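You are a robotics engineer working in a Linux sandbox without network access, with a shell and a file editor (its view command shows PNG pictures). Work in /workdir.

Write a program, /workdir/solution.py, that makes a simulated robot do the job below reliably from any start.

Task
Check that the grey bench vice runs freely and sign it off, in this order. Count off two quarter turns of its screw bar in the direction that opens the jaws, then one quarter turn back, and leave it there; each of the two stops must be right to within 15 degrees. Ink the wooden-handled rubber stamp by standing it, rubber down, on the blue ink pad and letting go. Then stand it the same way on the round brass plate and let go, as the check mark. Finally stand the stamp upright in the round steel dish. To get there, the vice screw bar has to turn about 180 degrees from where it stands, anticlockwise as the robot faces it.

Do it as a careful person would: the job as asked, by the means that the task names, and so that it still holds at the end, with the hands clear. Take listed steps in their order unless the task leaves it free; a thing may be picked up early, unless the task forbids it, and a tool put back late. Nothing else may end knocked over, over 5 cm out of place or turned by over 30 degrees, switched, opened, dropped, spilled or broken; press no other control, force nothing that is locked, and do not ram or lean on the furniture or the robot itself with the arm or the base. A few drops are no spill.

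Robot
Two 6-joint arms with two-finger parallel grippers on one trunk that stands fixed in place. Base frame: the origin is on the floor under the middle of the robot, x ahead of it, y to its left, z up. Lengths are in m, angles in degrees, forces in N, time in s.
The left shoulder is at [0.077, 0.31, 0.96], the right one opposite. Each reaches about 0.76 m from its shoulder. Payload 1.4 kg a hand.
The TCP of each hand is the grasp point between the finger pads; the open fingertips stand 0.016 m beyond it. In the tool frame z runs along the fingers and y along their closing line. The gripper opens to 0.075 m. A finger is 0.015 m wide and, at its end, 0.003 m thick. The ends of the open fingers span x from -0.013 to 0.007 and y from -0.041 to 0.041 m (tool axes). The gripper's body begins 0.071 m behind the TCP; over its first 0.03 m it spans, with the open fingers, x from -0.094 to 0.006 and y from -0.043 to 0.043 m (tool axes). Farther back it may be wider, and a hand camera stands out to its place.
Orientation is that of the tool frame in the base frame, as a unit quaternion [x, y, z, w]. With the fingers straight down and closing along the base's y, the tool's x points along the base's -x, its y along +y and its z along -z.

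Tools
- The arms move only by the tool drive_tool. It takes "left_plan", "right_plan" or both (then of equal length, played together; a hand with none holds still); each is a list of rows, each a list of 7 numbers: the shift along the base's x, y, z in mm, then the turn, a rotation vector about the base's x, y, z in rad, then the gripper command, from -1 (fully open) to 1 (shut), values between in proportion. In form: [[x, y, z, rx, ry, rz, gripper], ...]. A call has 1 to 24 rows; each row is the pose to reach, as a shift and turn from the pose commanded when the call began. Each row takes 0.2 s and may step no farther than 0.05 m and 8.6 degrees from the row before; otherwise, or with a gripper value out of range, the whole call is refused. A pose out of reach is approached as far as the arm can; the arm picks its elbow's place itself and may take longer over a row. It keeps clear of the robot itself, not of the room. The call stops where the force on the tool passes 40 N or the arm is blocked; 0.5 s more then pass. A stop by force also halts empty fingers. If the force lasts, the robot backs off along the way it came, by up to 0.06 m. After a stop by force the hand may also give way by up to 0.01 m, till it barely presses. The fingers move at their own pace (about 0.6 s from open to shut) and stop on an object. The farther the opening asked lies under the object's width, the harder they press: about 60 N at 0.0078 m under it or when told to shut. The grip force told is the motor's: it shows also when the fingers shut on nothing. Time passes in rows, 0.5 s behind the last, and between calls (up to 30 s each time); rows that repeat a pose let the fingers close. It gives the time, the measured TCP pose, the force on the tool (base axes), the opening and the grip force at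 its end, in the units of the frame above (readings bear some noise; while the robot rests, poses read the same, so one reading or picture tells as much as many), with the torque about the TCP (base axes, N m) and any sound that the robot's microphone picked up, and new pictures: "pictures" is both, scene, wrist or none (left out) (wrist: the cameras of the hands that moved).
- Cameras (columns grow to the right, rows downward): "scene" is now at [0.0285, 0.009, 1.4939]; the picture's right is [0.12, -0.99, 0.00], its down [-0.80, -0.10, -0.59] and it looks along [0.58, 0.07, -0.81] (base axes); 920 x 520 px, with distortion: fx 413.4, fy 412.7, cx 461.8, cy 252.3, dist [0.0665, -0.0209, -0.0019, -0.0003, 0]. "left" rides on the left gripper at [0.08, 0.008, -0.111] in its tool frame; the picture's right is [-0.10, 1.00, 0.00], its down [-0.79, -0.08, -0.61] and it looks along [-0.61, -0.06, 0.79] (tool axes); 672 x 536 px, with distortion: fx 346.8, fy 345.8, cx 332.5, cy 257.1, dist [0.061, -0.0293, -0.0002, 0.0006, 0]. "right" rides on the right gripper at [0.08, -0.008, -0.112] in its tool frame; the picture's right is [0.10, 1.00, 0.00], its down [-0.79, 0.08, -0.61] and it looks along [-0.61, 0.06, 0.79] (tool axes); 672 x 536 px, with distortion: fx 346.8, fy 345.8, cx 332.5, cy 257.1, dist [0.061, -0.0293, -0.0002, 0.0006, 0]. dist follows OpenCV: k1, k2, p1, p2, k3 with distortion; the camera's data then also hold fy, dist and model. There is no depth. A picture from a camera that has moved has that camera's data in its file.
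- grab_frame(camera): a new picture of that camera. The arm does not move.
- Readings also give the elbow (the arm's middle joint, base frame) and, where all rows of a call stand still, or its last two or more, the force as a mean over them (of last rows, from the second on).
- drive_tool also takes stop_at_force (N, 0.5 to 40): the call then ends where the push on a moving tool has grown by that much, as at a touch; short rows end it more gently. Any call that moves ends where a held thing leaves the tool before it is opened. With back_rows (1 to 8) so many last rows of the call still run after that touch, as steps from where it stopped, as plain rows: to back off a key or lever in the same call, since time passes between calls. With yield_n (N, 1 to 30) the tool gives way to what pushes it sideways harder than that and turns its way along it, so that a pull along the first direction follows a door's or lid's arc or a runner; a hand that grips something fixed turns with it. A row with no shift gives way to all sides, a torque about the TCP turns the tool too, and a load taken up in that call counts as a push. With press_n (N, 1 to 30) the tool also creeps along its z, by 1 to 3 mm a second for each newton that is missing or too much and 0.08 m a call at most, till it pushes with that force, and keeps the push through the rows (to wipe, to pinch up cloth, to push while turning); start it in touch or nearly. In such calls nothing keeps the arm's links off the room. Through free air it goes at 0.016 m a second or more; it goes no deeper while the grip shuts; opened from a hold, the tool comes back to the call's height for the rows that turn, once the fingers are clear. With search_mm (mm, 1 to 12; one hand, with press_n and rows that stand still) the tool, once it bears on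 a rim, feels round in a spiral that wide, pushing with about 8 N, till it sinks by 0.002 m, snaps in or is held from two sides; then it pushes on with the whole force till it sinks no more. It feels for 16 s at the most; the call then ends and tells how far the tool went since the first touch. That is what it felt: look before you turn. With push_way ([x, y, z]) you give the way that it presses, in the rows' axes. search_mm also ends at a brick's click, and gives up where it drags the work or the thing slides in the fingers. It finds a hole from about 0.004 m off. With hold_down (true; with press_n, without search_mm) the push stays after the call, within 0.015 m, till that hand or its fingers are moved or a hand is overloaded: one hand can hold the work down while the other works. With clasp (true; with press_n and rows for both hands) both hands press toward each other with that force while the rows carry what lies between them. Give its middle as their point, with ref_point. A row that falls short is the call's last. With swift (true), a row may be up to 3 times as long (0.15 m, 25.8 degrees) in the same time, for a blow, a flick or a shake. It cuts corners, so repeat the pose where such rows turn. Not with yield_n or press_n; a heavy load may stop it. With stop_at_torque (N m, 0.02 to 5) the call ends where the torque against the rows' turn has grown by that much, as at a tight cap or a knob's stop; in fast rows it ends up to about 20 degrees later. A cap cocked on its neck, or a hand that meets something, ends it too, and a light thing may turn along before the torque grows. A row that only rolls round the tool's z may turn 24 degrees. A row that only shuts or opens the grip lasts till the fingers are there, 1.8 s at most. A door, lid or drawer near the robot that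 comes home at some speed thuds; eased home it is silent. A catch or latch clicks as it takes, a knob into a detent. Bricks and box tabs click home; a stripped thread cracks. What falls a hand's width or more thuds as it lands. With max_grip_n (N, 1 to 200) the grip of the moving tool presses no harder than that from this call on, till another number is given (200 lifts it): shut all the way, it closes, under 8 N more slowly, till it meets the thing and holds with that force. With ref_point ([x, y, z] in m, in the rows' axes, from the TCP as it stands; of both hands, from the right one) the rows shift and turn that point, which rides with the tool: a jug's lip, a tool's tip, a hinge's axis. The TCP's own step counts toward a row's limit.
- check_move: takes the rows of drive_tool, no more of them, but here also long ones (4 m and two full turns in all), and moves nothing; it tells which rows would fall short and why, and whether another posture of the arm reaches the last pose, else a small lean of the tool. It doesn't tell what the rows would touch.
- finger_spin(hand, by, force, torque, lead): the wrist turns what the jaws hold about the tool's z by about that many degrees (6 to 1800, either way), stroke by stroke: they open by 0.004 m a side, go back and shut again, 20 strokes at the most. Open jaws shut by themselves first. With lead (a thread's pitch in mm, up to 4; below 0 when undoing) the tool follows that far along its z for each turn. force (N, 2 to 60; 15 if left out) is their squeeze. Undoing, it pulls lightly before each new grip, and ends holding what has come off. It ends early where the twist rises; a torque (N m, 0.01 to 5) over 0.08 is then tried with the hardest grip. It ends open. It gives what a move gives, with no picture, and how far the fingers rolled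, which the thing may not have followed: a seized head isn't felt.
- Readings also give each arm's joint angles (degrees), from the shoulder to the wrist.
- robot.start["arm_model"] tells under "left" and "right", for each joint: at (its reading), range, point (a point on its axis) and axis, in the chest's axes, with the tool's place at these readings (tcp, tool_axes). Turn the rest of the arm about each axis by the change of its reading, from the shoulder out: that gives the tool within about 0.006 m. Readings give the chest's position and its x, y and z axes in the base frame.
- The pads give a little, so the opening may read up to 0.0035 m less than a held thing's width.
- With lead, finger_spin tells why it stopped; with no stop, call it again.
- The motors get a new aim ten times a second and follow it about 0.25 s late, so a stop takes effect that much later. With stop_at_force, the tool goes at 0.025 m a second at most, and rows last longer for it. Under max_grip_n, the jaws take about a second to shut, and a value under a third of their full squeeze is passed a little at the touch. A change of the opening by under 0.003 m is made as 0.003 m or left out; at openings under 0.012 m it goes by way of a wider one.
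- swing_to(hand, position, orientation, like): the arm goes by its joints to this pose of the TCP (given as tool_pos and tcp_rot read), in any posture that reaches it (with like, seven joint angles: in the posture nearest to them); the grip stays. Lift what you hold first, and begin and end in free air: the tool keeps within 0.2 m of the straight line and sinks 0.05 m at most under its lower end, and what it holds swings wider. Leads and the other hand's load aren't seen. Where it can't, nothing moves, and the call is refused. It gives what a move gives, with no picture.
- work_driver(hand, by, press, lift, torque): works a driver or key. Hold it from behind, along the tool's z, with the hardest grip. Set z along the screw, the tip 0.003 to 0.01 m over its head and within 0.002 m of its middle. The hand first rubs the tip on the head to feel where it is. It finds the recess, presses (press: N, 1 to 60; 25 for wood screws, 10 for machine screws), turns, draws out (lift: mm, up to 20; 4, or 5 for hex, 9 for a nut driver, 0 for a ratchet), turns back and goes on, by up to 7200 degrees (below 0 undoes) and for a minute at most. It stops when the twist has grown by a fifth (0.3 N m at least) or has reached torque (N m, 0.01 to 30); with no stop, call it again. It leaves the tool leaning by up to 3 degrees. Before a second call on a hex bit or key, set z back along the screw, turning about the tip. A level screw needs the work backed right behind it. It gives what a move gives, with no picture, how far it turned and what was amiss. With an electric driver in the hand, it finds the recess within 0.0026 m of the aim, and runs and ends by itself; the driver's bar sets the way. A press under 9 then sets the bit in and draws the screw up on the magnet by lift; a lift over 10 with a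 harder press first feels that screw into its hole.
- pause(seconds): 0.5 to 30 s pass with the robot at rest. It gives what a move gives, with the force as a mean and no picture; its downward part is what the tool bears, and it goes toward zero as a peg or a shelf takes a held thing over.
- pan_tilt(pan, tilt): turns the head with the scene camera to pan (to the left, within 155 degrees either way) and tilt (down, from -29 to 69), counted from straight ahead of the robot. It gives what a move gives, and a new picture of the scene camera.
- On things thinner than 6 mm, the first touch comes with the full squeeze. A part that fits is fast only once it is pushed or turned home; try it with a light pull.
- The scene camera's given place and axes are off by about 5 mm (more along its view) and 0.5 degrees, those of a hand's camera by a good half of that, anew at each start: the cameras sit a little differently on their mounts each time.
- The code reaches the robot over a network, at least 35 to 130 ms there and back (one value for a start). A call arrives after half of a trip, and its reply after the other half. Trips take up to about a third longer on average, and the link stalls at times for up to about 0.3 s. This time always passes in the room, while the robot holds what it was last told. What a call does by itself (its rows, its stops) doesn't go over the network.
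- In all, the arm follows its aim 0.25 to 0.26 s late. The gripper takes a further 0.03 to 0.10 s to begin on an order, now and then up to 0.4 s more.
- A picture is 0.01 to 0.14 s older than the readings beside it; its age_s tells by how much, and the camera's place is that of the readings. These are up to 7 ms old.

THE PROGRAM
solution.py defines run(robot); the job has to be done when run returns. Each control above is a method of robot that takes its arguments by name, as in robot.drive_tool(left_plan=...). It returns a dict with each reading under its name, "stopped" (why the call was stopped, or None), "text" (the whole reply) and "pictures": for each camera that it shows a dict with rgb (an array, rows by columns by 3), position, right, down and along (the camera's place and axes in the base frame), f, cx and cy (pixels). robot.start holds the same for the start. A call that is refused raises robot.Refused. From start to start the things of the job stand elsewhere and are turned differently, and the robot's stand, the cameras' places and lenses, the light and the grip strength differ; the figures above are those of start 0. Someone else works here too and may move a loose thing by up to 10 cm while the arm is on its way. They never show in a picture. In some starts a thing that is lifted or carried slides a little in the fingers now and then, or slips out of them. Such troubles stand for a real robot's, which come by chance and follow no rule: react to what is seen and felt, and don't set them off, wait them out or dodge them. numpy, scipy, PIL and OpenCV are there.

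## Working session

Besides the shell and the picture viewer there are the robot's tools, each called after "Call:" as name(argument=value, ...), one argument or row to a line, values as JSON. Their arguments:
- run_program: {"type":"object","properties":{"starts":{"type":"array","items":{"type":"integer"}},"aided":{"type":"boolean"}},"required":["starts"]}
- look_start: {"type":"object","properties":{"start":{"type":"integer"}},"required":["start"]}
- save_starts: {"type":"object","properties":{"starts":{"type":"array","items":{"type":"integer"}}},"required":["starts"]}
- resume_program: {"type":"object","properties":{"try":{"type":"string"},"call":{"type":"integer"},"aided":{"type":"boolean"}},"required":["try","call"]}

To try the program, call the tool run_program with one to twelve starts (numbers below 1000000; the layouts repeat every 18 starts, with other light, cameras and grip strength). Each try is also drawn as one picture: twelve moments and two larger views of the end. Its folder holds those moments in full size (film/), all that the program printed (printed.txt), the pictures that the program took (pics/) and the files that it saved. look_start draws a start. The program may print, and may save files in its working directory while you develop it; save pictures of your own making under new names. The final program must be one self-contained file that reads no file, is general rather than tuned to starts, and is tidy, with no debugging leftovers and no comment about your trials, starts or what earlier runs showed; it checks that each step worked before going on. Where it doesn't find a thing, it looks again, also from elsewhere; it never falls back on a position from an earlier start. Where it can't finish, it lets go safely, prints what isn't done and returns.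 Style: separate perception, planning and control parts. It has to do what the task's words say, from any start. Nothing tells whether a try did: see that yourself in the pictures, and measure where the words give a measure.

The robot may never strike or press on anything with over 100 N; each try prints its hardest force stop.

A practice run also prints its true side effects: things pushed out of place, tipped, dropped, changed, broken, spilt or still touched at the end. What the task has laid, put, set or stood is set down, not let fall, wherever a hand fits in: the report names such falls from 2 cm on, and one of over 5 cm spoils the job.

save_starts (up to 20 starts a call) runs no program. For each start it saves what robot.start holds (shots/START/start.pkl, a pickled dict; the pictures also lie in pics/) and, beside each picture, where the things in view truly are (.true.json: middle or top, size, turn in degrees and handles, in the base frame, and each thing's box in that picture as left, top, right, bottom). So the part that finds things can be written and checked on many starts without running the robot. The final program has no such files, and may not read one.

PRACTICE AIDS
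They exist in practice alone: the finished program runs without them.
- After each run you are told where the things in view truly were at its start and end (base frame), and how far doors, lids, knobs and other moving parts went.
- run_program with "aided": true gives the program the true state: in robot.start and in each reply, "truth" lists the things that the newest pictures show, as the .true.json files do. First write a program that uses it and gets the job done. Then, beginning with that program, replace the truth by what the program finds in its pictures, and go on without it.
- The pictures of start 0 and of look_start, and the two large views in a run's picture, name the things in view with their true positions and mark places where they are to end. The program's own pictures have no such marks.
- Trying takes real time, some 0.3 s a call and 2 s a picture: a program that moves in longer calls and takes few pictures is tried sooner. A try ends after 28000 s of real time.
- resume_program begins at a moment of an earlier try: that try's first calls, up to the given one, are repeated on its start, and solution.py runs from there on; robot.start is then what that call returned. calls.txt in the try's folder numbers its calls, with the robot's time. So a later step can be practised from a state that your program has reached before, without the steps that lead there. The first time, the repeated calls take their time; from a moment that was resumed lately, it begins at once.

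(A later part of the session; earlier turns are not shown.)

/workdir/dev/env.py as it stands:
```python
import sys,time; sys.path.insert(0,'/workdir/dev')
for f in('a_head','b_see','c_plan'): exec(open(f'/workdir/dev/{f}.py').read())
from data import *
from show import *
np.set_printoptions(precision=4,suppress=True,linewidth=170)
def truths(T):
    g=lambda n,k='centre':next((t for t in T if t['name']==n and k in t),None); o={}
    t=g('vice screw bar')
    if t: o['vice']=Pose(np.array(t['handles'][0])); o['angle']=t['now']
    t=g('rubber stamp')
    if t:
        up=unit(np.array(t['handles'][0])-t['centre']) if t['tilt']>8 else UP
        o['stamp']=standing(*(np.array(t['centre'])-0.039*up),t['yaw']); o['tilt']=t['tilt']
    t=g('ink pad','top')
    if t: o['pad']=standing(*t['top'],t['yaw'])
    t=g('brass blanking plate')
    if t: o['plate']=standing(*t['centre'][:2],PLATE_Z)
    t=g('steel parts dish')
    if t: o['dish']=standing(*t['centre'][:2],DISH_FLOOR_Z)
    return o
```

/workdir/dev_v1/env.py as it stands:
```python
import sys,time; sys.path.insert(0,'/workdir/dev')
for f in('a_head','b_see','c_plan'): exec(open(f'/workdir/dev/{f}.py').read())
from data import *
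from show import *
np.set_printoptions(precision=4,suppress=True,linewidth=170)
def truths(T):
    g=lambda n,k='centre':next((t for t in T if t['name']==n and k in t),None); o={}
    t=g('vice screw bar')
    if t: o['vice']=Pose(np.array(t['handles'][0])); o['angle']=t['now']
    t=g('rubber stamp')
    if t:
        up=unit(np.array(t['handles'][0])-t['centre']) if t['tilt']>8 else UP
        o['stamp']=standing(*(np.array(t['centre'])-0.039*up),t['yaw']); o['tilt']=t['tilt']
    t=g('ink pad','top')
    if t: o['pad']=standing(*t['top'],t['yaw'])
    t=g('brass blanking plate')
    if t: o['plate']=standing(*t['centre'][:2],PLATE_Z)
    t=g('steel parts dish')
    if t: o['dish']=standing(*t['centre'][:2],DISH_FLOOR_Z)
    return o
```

```bash
cd /workdir && cat dev/c_plan.py; cat dev/rec.py
```

```text
# ======================================================================================
# Planning
# ======================================================================================

CAMERA_IN_HAND = np.array([0.08, 0.0, -0.111])
SHOULDER_ROOM = 0.093            # the hand's camera can come no nearer to the shoulder
JOINT_LAG = np.array([0.8, 1.8, 1.8, 1.6, 0.9, 0.9])         # the most that friction and sag account for


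class Kinematics:
    """Closed-form model of one arm: a swivel, three parallel hinges and a two-axis wrist."""

    def __init__(self, start, hand):
        model, joints = start["arm_model"][hand], [0, 1, 3, 4, 5, 6]
        chest = np.array(start["chest position"])
        self.at = np.array(model["at"])[joints]
        self.limits = np.array(model["range"])[joints]
        self.points = np.array(model["point"])[joints] + chest
        self.axes = unit(np.array(model["axis"])[joints])
        self.tool = Pose(np.array(model["tcp"]) + chest, np.array(model["tool_axes"]).T)
        swivel, shoulder, elbow, hinge, bend, roll = self.points
        wrist = bend + self.axes[4] * ((roll - bend) @ self.axes[4])
        forearm = hinge - elbow
        self.mirror = np.sign(self.axes[0, 2])
        self.base = np.array([swivel[0], swivel[1], shoulder[2]])
        self.setback = np.linalg.norm((shoulder - swivel)[:2])
        self.links = [np.linalg.norm(v) for v in (elbow - shoulder, forearm, wrist - hinge)]
        self.wrist = self.tool.R.T @ (wrist - self.tool.p)
        self.kink = self.at[1] + self.at[2] - np.degrees(np.arctan2(np.hypot(*forearm[:2]), forearm[2]))

    def forward(self, angles):
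        moved = Pose(np.zeros(3))
        for point, axis, change in zip(self.points, self.axes, angles - self.at):
            spin = about(axis, change)
            moved = moved @ Pose(point - spin @ point, spin)
        return moved @ self.tool

    def inverse(self, pose):
        """Joint angles, and by how far the arm is short of full stretch."""
        upper, fore, last = self.links
        wrist = pose.p + pose.R @ self.wrist - self.base
        out = unit(wrist * [1, 1, 0])
        across = np.cross(UP, out)
        side = np.sum(pose.R[..., 2] * across, -1)
        link = unit(pose.R[..., 2] - side[..., None] * across)
        hinge = wrist - last * link
        ahead, height = np.sum(hinge * out, -1) - self.setback, hinge[..., 2]
        span = np.hypot(ahead, height)
        bend = np.arccos(np.clip((span ** 2 - upper ** 2 - fore ** 2) / (2 * upper * fore), -1, 1))
        q2 = np.degrees(np.arctan2(ahead, height) - np.arctan2(fore * np.sin(bend), upper + fore * np.cos(bend)))
        q3 = np.degrees(bend) + self.kink
        q4 = wrap(np.degrees(np.arctan2(np.sum(link * out, -1), link[..., 2])) - q2 - q3)
        pivot = np.cross(across, link)
        q1, q5, q6 = self.mirror * np.degrees([
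            np.arctan2(out[..., 1], out[..., 0]), -np.arcsin(np.clip(side, -1, 1)),
            np.arctan2(-np.sum(pose.R[..., 1] * pivot, -1), np.sum(pose.R[..., 0] * pivot, -1))])
        return np.stack([q1, q2, q3, q4, 90 + q5, q6], -1), upper + fore - span

    def room(self, pose):
        """Least room in degrees to a joint's limit, to full stretch, or from the hand's camera
        to the shoulder; 2 mm count as one degree."""
        angles, slack = self.inverse(pose)
        limits = np.minimum(angles - self.limits[:, 0], self.limits[:, 1] - angles).min(-1)
        camera = np.maximum(pose.p + pose.R @ CAMERA_IN_HAND - self.base, [-np.inf, -np.inf, 0])
        return np.minimum(limits, np.minimum(slack, np.linalg.norm(camera, axis=-1) - SHOULDER_ROOM) / 0.002)

    def lead(self, goal, aim, pose):
        """The pose to command for a goal if each joint goes on trailing as it trails its aim now."""
        lag = np.clip(self.inverse(aim)[0] - self.inverse(pose)[0], -JOINT_LAG, JOINT_LAG)
        return self.forward(self.inverse(goal)[0] + lag)

    def heading_to(self, point):
        return float(np.degrees(np.arctan2(point[1] - self.base[1], point[0] - self.base[0])))

    def sweep(self, start, goal):
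        """Poses on the way from one pose to another by evenly turning joints."""
        first, last = self.inverse(start)[0], self.inverse(goal)[0]
        count = int(np.ceil(np.abs(last - first).max() / 5)) + 1
        return [self.forward(first + (last - first) * k / count) for k in range(1, count)] + [goal]


# The open hand as balls in the tool frame: x, y, z, radius.
HAND_BALLS = np.array([
    [0.000, 0.038, 0.008, 0.008], [0.000, -0.038, 0.008, 0.008],
    [-0.012, 0.046, -0.030, 0.020], [-0.012, -0.046, -0.030, 0.020],
    [-0.022, 0.052, -0.060, 0.028], [-0.022, -0.052, -0.060, 0.028],
    [-0.044, 0.000, -0.100, 0.055], [-0.044, 0.000, -0.166, 0.045],
    [0.040, 0.000, -0.120, 0.015], [0.088, 0.000, -0.121, 0.024]])

KNOB_IN_HAND = np.array([-0.007, 0.0, -0.009])
BALL_IN_HAND = np.array([-0.003, 0.0, -0.002])
STANDOFF = 0.07                  # a grasp begins and ends this far back along the fingers
TRAVEL_Z = 1.06                  # height at which an empty hand passes over everything
TILTS = np.arange(20.0, 61.0, 5.0)
HEADINGS = np.arange(-120.0, 121.0, 5.0)
PAD_SKEW = 10.0                  # the stamp may stand this much askew on the pad
SLOPES = (-8.0, 190.0)           # the pinched end of the bar stays between these angles


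def gaps_to_things(points, layout):
    """Distance from each point to the nearest of the pad, the plate, the dish and the vice."""
    gaps = []
    for thing, inner, outer, top in ((layout.pad, 0.0, PAD_RADIUS, PAD_Z + 0.002),
                                     (layout.plate, 0.0, PLATE_RADIUS, PLATE_Z),
                                     (layout.dish, DISH_RADIUS - 0.008, DISH_RADIUS, DISH_RIM_Z)):
        if thing is not None:
            radius = np.linalg.norm(points[..., :2] - thing.p[:2], axis=-1)
            gaps.append(np.hypot(np.maximum(0, np.maximum(inner - radius, radius - outer)),
                                 np.maximum(0, points[..., 2] - top)))
    local = (points - layout.vice.p) @ layout.vice.R
    for middle, half in (([0.085, 0, 0], [0.10, 0.040, 0.085]), ([0.075, 0, 0], [0.03, 0.078, 0.078])):
        gaps.append(np.linalg.norm(np.maximum(np.abs(local - middle) - half, 0), axis=-1))
    return np.min(gaps, 0)


def hand_balls(pose):
    return pose.p[..., None, :] + np.einsum("...ij,kj->...ki", pose.R, HAND_BALLS[:, :3])


def clearance(pose, layout):
    """Least distance between the open hand and the bench or the known things on it."""
    balls = hand_balls(pose)
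    return (np.minimum(balls[..., 2] - BENCH_Z, gaps_to_things(balls, layout)) - HAND_BALLS[:, 3]).min(-1)


def overhang(pose, layout):
    """How far the fingers come into the space over the clutter, whose height isn't known."""
    distances = layout.clutter.query(hand_balls(pose)[..., :6, :2])[0]
    return np.maximum(HAND_BALLS[:6, 3] + 0.005 - distances, 0).max(-1)


def hidden(pose, point, layout):
    """How nearly the known things come between the hand's camera and a point, from 0 to 1."""
    camera = (pose.p + pose.R @ CAMERA_IN_HAND)[..., None, :]
    line = camera + np.linspace(0, 0.7, 15)[:, None] * (point - camera)
    return np.clip(1 - gaps_to_things(line, layout).min(-1) / 0.012, 0, 1)


def park_pose(arm):
    heading = -50.0 * arm.mirror
    place = arm.base * [1, 1, 0] + about(UP, heading) @ [0.30, 0, TRAVEL_Z]
    return Pose(place, tool_axes(heading, 30.0))


def overhead(pose):
    """The pose at travelling height from which the hand comes down to a given one."""
    lifted = pose.backed(STANDOFF + 0.02)
    rise = np.maximum(TRAVEL_Z - lifted.p[..., 2], 0)
    return Pose(lifted.p + rise[..., None] * UP, turn(-0.2 * pose.R[..., 1]) @ pose.R)


def knob_grasp(knob, axes):
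    """Tool pose that takes the stamp's knob at a given point."""
    return Pose(knob - axes @ KNOB_IN_HAND, axes)


def grasp_costs(arm, foot, layout):
    """Cost of holding a standing stamp at each tilt and heading; infinite where it can't be."""
    tilt, heading = (values.ravel() for values in np.meshgrid(TILTS, HEADINGS, indexing="ij"))
    grasp = knob_grasp(foot + KNOB_Z * UP, tool_axes(heading, tilt))
    poses = [grasp, grasp.shifted(0.065 * UP), grasp.backed(STANDOFF), overhead(grasp)]
    room = np.min([arm.room(pose) for pose in poses], 0)
    clear = np.min([clearance(pose, layout) for pose in poses], 0)
    aside = np.abs(heading - arm.heading_to(foot))
    cost = (0.15 * np.maximum(0, 18 - room) + 100 * np.maximum(0, 0.03 - clear) + 100 * overhang(grasp, layout)
            + 5 * hidden(grasp, foot, layout) + ((tilt - 32) / 22) ** 2 + (aside / 60) ** 2)
    for place, axes in layout.missed:
        if np.linalg.norm(place - foot) < 0.02:
            cost += 5 * (grasp.R[..., 2] @ axes[:, 2] > np.cos(np.radians(14)))
    return np.where((room > 6) & (clear > 0.010) & (aside < 80), cost, np.inf).reshape(len(TILTS), -1)


def carry_height(layout, start, goal):
    """Height of the stamp's rubber at which it passes over all that lies between two points."""
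    way, height = np.linspace(start, goal, 20), PAD_Z + 0.028
    for thing, middle, radius, top in ((layout.dish, [0, 0, 0], DISH_RADIUS, DISH_RIM_Z),
                                       (layout.vice, [0.08, 0, 0], 0.085, HUB_Z + 0.078)):
        if thing is not None and np.linalg.norm((way - thing.carry(middle))[:, :2], axis=1).min() < radius + STAMP_RADIUS + 0.01:
            height = max(height, top + 0.034)
    return height


@dataclass
class Transfer:
    """One carry of the stamp: the hand, the tool's axes at the grasp, and where to."""
    hand: str
    axes: np.ndarray
    goal: Pose
    final: bool


def transfer_costs(start, end):
    """For two sets of grasp costs: the cheapest carry for each change of the stamp's yaw.

    Changes go in steps of HEADINGS, modulo the half turn that leaves the stamp the same.
    Gives the costs and the (hand, tilt, first heading, last heading) that they belong to.
    """
    steps = int(round(180 / (HEADINGS[1] - HEADINGS[0])))
    first, last = np.meshgrid(np.arange(len(HEADINGS)), np.arange(len(HEADINGS)), indexing="ij")
    change = (last - first) % steps
    costs, ways = np.full(steps, np.inf), [None] * steps
    for hand in start:
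        both = start[hand][:, :, None] + end[hand][:, None, :]
        best, tilt = both.min(0) + np.abs(HEADINGS[last] - HEADINGS[first]) / 200, both.argmin(0)
        for i, j in zip(*np.nonzero(np.isfinite(best))):
            if best[i, j] < costs[change[i, j]]:
                costs[change[i, j]] = best[i, j]
                ways[change[i, j]] = (hand, TILTS[tilt[i, j]], HEADINGS[i], HEADINGS[j])
    return costs, ways


def plan_transfer(arms, layout, target, aligned):
    """The next carry that brings the stamp to a target (in line with it, if aligned).

    Where no single grasp serves at both ends, the stamp goes by way of a bare spot of the
    bench, at which it is taken anew, once or twice, by either hand.
    """
    stamp, step, regrasp = layout.stamp, HEADINGS[1] - HEADINGS[0], 4.0

    def costs_at(foot):
        return {hand: grasp_costs(arm, foot, layout) for hand, arm in arms.items()}

    def transfer(way, foot, final):
        hand, tilt, first, last = way
        return Transfer(hand, tool_axes(first, tilt), standing(*foot, stamp.yaw + last - first), final)

    def effort(start, goal):
        return 10 * np.linalg.norm(goal - start) + 100 * (carry_height(layout, start, goal) - PAD_Z)

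    def chained(carry, onward):
        """Cost to the end from each yaw, by one carry and what follows it."""
        return np.array([np.min(carry + np.roll(onward, -k)) for k in range(len(carry))])

    here, there = costs_at(stamp.p), costs_at(target.p)
    direct, ways = transfer_costs(here, there)
    skew = np.abs(wrap(stamp.yaw + step * np.arange(len(direct)) - target.yaw, 180)) * aligned
    ending = np.where(skew <= PAD_SKEW, (skew / 6) ** 2, np.inf)
    best = np.argmin(direct + ending)
    least, choice = (direct + ending)[best], None
    if np.isfinite(least):
        choice = transfer(ways[best], target.p, True)
    if least < regrasp:
        return choice
    for spot in [*layout.bare, stamp.p]:
        between = costs_at(spot)
        first, ways = transfer_costs(here, between)
        onward = chained(transfer_costs(between, there)[0], ending)
        onward = np.minimum(onward, regrasp + chained(transfer_costs(between, between)[0], onward))
        total = first + onward + regrasp + effort(stamp.p, spot) + effort(spot, target.p) - effort(stamp.p, target.p)
        if total.min() < least:
            least, choice = total.min(), transfer(ways[np.argmin(total)], spot, False)
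    if choice is None:
        raise Trouble("no hand can take the stamp there")
    return choice


def stands_on(stamp, surface, aligned):
    """Whether the stamp stands well within a surface (and in line with it, if aligned)."""
    local = surface.inverse() @ stamp
    if aligned:
        return abs(local.p[0]) < 0.022 and abs(local.p[1]) < 0.018 and abs(wrap(local.yaw, 180)) < 2.5 * PAD_SKEW
    return np.linalg.norm(local.p) < 0.022


def ball_at(slope):
    return BAR_BALL * np.array([0, -np.cos(np.radians(slope)), np.sin(np.radians(slope))])


def bar_grasp(vice, slope, fingers):
    """Tool pose that pinches the end of the screw bar that stands at a slope."""
    closing = unit(np.cross(vice.R @ ball_at(slope), fingers))
    axes = np.column_stack([np.cross(closing, fingers), closing, fingers])
    return Pose(vice.carry(ball_at(slope)) - axes @ BALL_IN_HAND, axes)


def bar_lookouts(arm, vice, slope):
    """Tool poses close over one end of the bar from which the hand's camera faces the vice."""
    shifts = [[0, 0, 0], [0, -0.03, 0.015], [-0.005, 0.03, 0.015], [0, -0.06, 0.015], [-0.01, 0, 0.04], [0, -0.08, 0.03]]
    places = vice.carry([-0.045, 0, 0.075] + ball_at(slope) * [0, 0.7, 0.15] + shifts)
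    poses = [Pose(place, tool_axes((vice.yaw + arm.heading_to(place)) / 2, 45.0)) for place in places]
    poses = [pose for pose in poses if min(arm.room(pose), arm.room(overhead(pose))) > 4]
    if not poses:
        raise Trouble("the hand can't get a view of the screw bar")
    return poses


def plan_crank(arms, vice):
    """The hand and the direction of its fingers, as square to the bar as the joints allow."""
    best, choice = -np.inf, None
    for hand, arm in arms.items():
        for _, tilt, aside in grid([0], np.arange(36.0, 53.0, 4.0), np.arange(-25.0, 26.0, 5.0)):
            fingers = tool_axes(vice.yaw + aside, tilt)[:, 2]
            poses = [bar_grasp(vice, slope, fingers) for slope in np.linspace(*SLOPES, 12)]
            room = min(min(arm.room(pose), arm.room(pose.backed(0.04))) for pose in poses)
            merit = min(room, 10) + 0.3 * tilt - 0.1 * abs(aside)
            if room > 2 and merit > best:
                best, choice = merit, (hand, fingers)
    if choice is None:
        raise Trouble("the screw bar is out of reach")
    return choice




import pickle, sys, time
np.set_printoptions(precision=1, suppress=True, linewidth=170)
TRACE = []; EXTRA = False
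def note(*a): TRACE.append(' '.join(str(x) for x in a))
def stack():
    f, names = sys._getframe(2), []
    while f:
        if f.f_code.co_name not in ('follow', 'call', 'run', 'real_run', '<lambda>', '<module>', 'wrapped') and f.f_globals is globals(): names.append(f.f_code.co_name)
        f = f.f_back
    return '.'.join(names[::-1][-3:])
class Recorder:
    def __init__(s, robot): s._r = robot; s.start = robot.start; s.Refused = robot.Refused; s.log = [('start', 'start', robot.start)]
    def __getattr__(s, n):
        f = getattr(s._r, n)
        def call(**k):
            tag = stack()
            if EXTRA and (tag.endswith('lead') or k.get('max_grip_n') == 20): k['pictures'] = 'wrist'
            rep = f(**k); s.log.append((n, tag, rep))
            if rep['stopped']: note('  STOP', len(s.log) - 1, tag, rep['stopped'][:110])
            for l in rep['text'].split('\n'):
                if 'reach' in l or 'sound' in l or 'heard' in l: note('  NOTE', len(s.log) - 1, tag, l[:150])
            if rep.get('pictures'):
                T = {t['name']: t for t in (rep.get('truth') or [])}; b = T.get('vice screw bar'); t = T.get('rubber stamp')
                note(f"#{len(s.log) - 1} t{rep.get('time_s')} {tag}", f"TRUE bar {b['now']}" if b and 'vice' in tag + 'vice' * ('turn' in tag or 'approach' in tag) else f"TRUE {t['centre']} yaw {t['yaw']} tilt {t['tilt']} z {t['foot_top_z'][0]}" if t else '')
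            return rep
        return call
    def save(s):
        out = []
        for n, t, r in s.log:
            r = dict(r); r['pictures'] = {c: {**{k: v for k, v in p.items() if k != 'rgb'}, 'png': cv2.imencode('.png', p['rgb'])[1]} for c, p in (r.get('pictures') or {}).items()}
            out.append((n, t, r))
        pickle.dump(out, open('log.pkl', 'wb')); open('trace.txt', 'w').write('\n'.join(TRACE) + '\n')
        pickle.dump(CALLS, open('finds.pkl', 'wb'))
CALLS = []
def kind(shapes): return {id(STAMP[0]): 'stamp', id(PAD[0]): 'pad', id(PLATE[0]): 'plate', id(DISH[0]): 'dish', id(VICE[0]): 'vice'}.get(id(shapes[0]), '?')
def spy(name, report, owner=None):
    real = getattr(owner, name) if owner else globals()[name]
    def wrapped(*a, **k):
        out = real(*a, **k); report(out, *a, **k); return out
    setattr(owner, name, wrapped) if owner else globals().__setitem__(name, wrapped)
def _near(m, view, shapes, e, spread, *a):
    CALLS.append((len(REC.log) - 1, kind(shapes), e.p, e.R, m.pose.p, m.pose.R, m.score, spread))
    if kind(shapes) != 'vice': TRACE[-1] += f" | {kind(shapes)} {m.score:.2f} d{(1000 * (m.pose.p - e.p)).round().astype(int).tolist()} r{np.degrees(turn_of(m.pose.R @ e.R.T)).round().astype(int).tolist()}".replace(', ', ',')
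def add(s): TRACE[-1] += ' | ' + s
spy('find_near', _near)
spy('find_on_bench', lambda m, v, s, *a: add(f"{kind(s)} {m.score:.2f} {m.pose.p[0]:.3f},{m.pose.p[1]:.3f}" + (f" y{m.pose.yaw:.0f}" if kind(s) in ('pad', 'stamp') else '')))
spy('bar_angle', lambda o, v, p, e, w: add(f"angle {e:.0f}>{o[0]:.1f} lead {o[1]:.2f}"))
spy('plan_transfer', lambda T, *a: note(f"  plan {T.hand} tilt {np.degrees(np.arccos(-T.axes[2, 2])):.0f} head {np.degrees(np.arctan2(T.axes[1, 2], T.axes[0, 2])):.0f} to {T.goal.p[0]:.3f},{T.goal.p[1]:.3f} yaw {T.goal.yaw:.0f} final {T.final}"))
spy('sight', lambda o, c: add(f"felt{(1000 * (c.felt.p - c.vice.p)).round().astype(int)}"), Crank)
def _lead(o, c, slopes):
    b = c.felt.inverse().carry(c.arm.pose.carry(BALL_IN_HAND)); add(f"lead {slopes[-1]:.0f}:{c.angle:.0f} r{1000 * np.hypot(b[1], b[2]):.0f} x{1000 * b[0]:.0f} g{1000 * c.arm.gap:.1f}")
spy('lead', _lead, Crank)
spy('set_fingers', lambda o, a, opening, **k: opening == 0 and add(f"gap {1000 * a.gap:.1f}"), Arm)
def _reach(o, a, pose, within, *x, **k):
    e = 1000 * (a.pose.p - pose.p)
    if np.linalg.norm(e) > 1000 * within: add(f"miss{e.round().astype(int).tolist()}".replace(', ', ','))
spy('reach', _reach, Arm)
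def _aim(o, a, *x, **k): REC.log[-1][2]['aim'] = a.aim.p.round(4).tolist()
spy('follow', _aim, Arm)
real_run = run
def run(robot):
    global REC
    REC = Recorder(robot)
    try: real_run(REC)
    finally: REC.save()
```

```bash
cd /workdir && ls runs/016_start120 runs/016_start120/film | head -40; cat runs/016_start*/printed.txt; cat dev/rep.py
```

```text
runs/016_start120:
calls.txt
film
film.png
finds.pkl
log.pkl
pics
printed.txt
solution.py
trace.txt

runs/016_start120/film:
00_0s.png
01_16s.png
02_42s.png
03_63s.png
04_85s.png
05_103s.png
06_128s.png
07_152s.png
08_173s.png
09_204s.png
10_231s.png
11_256s.png
The vice is checked and signed off.
The vice is checked and signed off.
The vice is checked and signed off.
The vice is checked and signed off.
The vice is checked and signed off.
The vice is checked and signed off.
The vice is checked and signed off.
The vice is checked and signed off.
# compact report of runs (needs truth)
import sys,glob,pickle,re,os
exec(open('/workdir/dev/env.py').read())
for d in sorted(sum((glob.glob(f'/workdir/runs/{a}*') for a in sys.argv[1:]),[])):
    log=pickle.load(open(d+'/log.pkl','rb')); F=pickle.load(open(d+'/finds.pkl','rb')); out=os.path.basename(d)[4:]+':'; last=None; T={}; held=[]
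    for n,t,r in log:
        if not r.get('truth') or not r['pictures']: continue
        T.update(truths(r['truth']))
        if n=='pan_tilt' and 'stand_stamp' in t and 'stamp' in T:
            s=T['stamp']
            if last is not None and np.linalg.norm(s.p-last)>.003:
                k=min(('pad','plate','dish'),key=lambda k:np.linalg.norm(T[k].p-s.p) if k in T else 9); l=T[k].inverse()@s
                out+=f" {k}({1000*l.p[0]:.0f},{1000*l.p[1]:.0f}"+(f",{wrap(l.yaw,180):.0f}°)" if k=='pad' else ')') if np.linalg.norm(l.p)<.06 else ' bench'
                if T['tilt']>2: out+=f"TILT{T['tilt']}"
            last=s.p
        if 'set_down' in t and 'stamp' in T: held.append(T['tilt'])
    sc={}
    for f in F: sc.setdefault((f[1],f[0]),[]).append(f[6])
    lo={k:min([max(v) for (kk,i),v in sc.items() if kk==k],default=0) for k in('vice','stamp','pad','plate','dish')}
    tr=open(d+'/trace.txt').read()
    print(out,'| tilt',max(held,default=0),'| least',' '.join(f'{k[:2]}{v:.2f}' for k,v in lo.items()),'|',' '.join(m for m in re.findall(r'miss(\[[^\]]*\])',tr) if max(map(abs,eval(m)))>4),'| stops',tr.count('STOP'))
```

View /workdir/runs/016_start120/film.png

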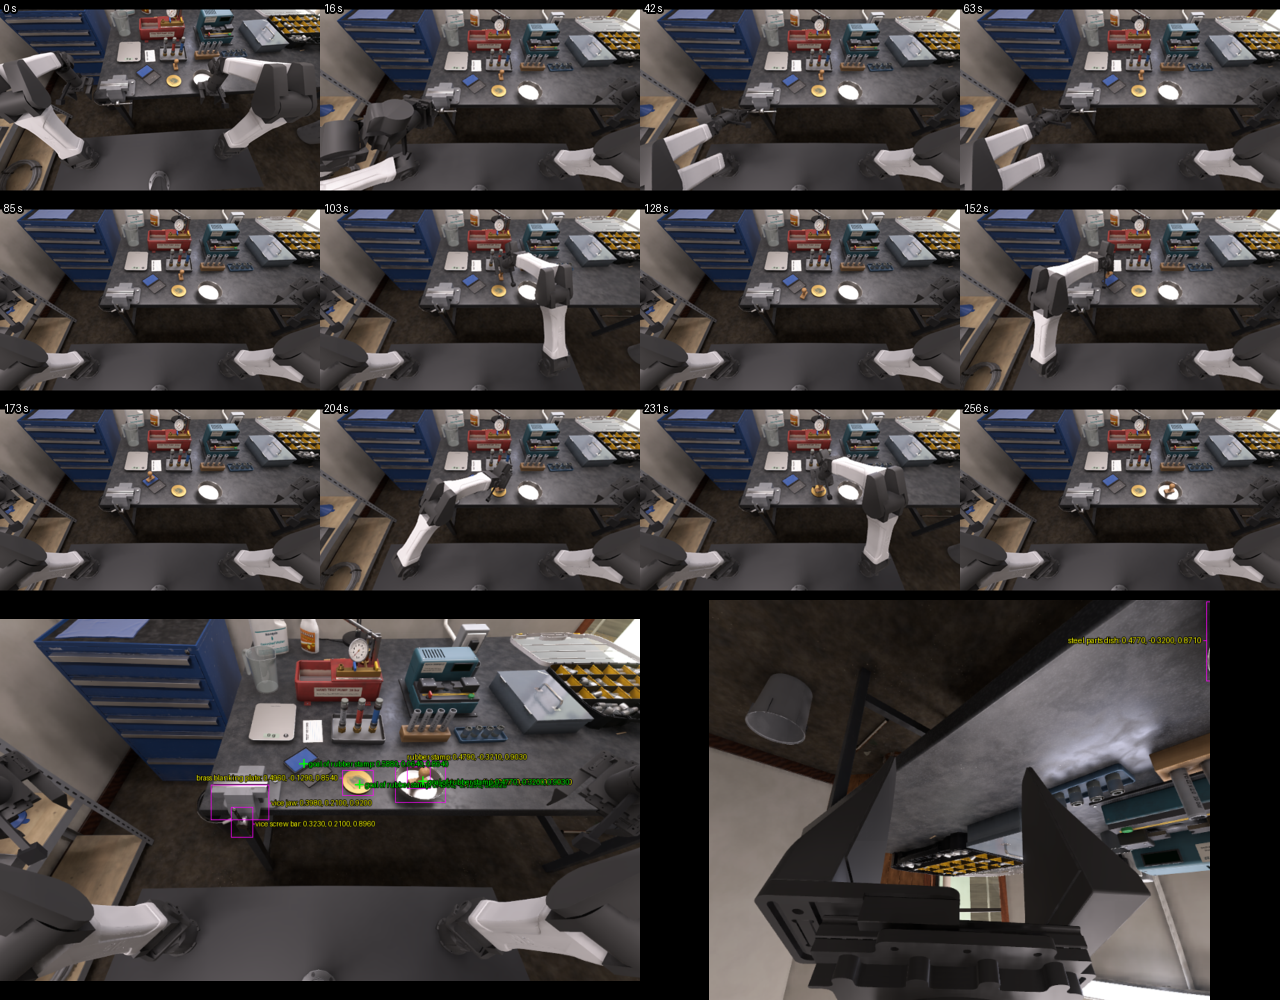

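```bash
cd /workdir && cut -c1-260 runs/016_start120/trace.txt
```

```text
#5 t8.6 work_vice.survey  | vice 0.59 0.337,0.227 | angle 80>2.8 lead 0.08 | vice 0.64 0.335,0.225 | angle 80>1.9 lead 0.21 | angle 2>2.7 lead 0.21
#8 t18.3 approach.sight.look  | angle 3>0.9 lead 0.49 | felt[ -7 -18  -2] | gap 12.0 | lead 94:87 r76 x-3 g12.0 | lead 181:184 r79 x-3 g11.0
#17 t50.1 turn_to.sight.look  | angle 184>181.5 lead 0.46 | felt[ -8 -19  -2] | gap 11.0 | lead 91:94 r70 x1 g11.0 | lead 88:91 r70 x1 g11.2
#26 t73.9 turn_to.sight.look  | angle 91>89.7 lead 0.25 | felt[-11 -16  -1]
#29 t85.2 stand_stamp.survey  | pad 0.91 0.602,0.076 y133 | plate 0.92 0.510,-0.122 | dish 0.79 0.490,-0.318 | stamp 0.84 0.626,-0.146 y6
  plan right tilt 45 head 20 to 0.460,-0.020 yaw -24 final False
#32 t93.2 pick_up.seen.look  | stamp 0.64 d[-11,-1,17] r[-1,-4,0] | stamp 0.64 d[-1,0,1] r[-1,-4,0]
#35 t97.7 pick_up.seen.look  | stamp 0.62 d[0,1,-3] r[0,-1,0] | gap 28.8
#46 t111.3 set_down.sight.look  | stamp 0.58 d[1,3,1] r[0,0,-1]
#48 t113.9 set_down.sight.look  | stamp 0.57 d[0,0,0] r[0,0,0] | miss[2,2,4]
  NOTE 52 set_down.touch_down.set_fingers right hand out of reach, approached as far as the arm can: row 1 (row 1: the arm can't take that pose from this posture; short by 0.0 m and 3.0 degree
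#56 t128.2 stand_stamp.survey  | pad 0.91 0.602,0.076 y133 | plate 0.92 0.510,-0.122 | dish 0.79 0.490,-0.318 | stamp 0.87 0.466,-0.020 y153
  plan left tilt 50 head 15 to 0.602,0.076 yaw 133 final True
#59 t136.9 pick_up.seen.look  | stamp 0.68 d[-11,-5,-4] r[0,1,-1]
#62 t141.0 pick_up.seen.look  | stamp 0.65 d[4,1,1] r[0,1,0] | gap 28.6
#73 t153.9 set_down.sight.look  | stamp 0.60 d[0,-1,0] r[0,0,0] | pad 0.81 d[-8,-11,3] r[0,0,-2]
#77 t158.2 set_down.sight.look  | stamp 0.61 d[0,0,0] r[0,1,0] | pad 0.88 d[-2,-1,0] r[-1,0,0] | miss[0,0,1]
#84 t171.1 stand_stamp.survey  | pad 0.72 0.601,0.075 y130 | plate 0.92 0.510,-0.122 | dish 0.79 0.490,-0.318 | stamp 0.88 0.613,0.076 y139
#85 t172.9 stand_stamp.survey  | pad 0.72 0.601,0.075 y132 | plate 0.92 0.510,-0.122 | dish 0.79 0.490,-0.318 | stamp 0.88 0.613,0.076 y138
  plan left tilt 50 head -5 to 0.510,-0.122 yaw 103 final True
#88 t180.2 pick_up.seen.look  | stamp 0.62 d[-16,-12,-2] r[-1,1,-4] | stamp 0.62 d[-2,0,1] r[-1,0,-5]
#91 t184.4 pick_up.seen.look  | stamp 0.56 d[3,1,-1] r[0,1,0] | gap 28.4
#99 t195.1 set_down.sight.look  | stamp 0.57 d[0,-2,1] r[0,-1,-1] | plate 0.91 d[-11,-11,1] r[-1,1,0] | plate 0.91 d[0,0,0] r[-1,1,0]
#105 t201.1 set_down.sight.look  | stamp 0.55 d[0,0,0] r[0,-1,0] | plate 0.83 d[2,0,1] r[0,0,0] | miss[-1,0,2]
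#113 t217.0 stand_stamp.survey  | pad 0.91 0.602,0.076 y133 | plate 0.83 0.509,-0.122 | dish 0.79 0.490,-0.318 | stamp 0.87 0.509,-0.127 y109
#114 t218.8 stand_stamp.survey  | pad 0.91 0.602,0.076 y133 | plate 0.83 0.509,-0.122 | dish 0.79 0.490,-0.318 | stamp 0.87 0.509,-0.127 y109
  plan right tilt 30 head 10 to 0.490,-0.318 yaw 104 final True
#117 t225.7 pick_up.seen.look  | stamp 0.57 d[-8,3,13] r[0,-2,-3]
#119 t228.6 pick_up.seen.look  | stamp 0.52 d[-2,-1,-2] r[0,-2,0] | miss[2,1,3] | gap 29.0
#128 t239.9 set_down.sight.look  | stamp 0.54 d[0,2,0] r[0,-1,0] | dish 0.79 d[-1,-6,2] r[-3,-1,0]
#132 t244.9 set_down.sight.look  | stamp 0.53 d[0,1,0] r[1,-1,0] | dish 0.74 d[-5,1,-2] r[1,-1,0] | miss[1,0,1]
#140 t256.3 stand_stamp.survey  | pad 0.91 0.602,0.076 y133 | plate 0.92 0.510,-0.122 | dish 0.77 0.490,-0.317 | stamp 0.80 0.499,-0.324 y111
```

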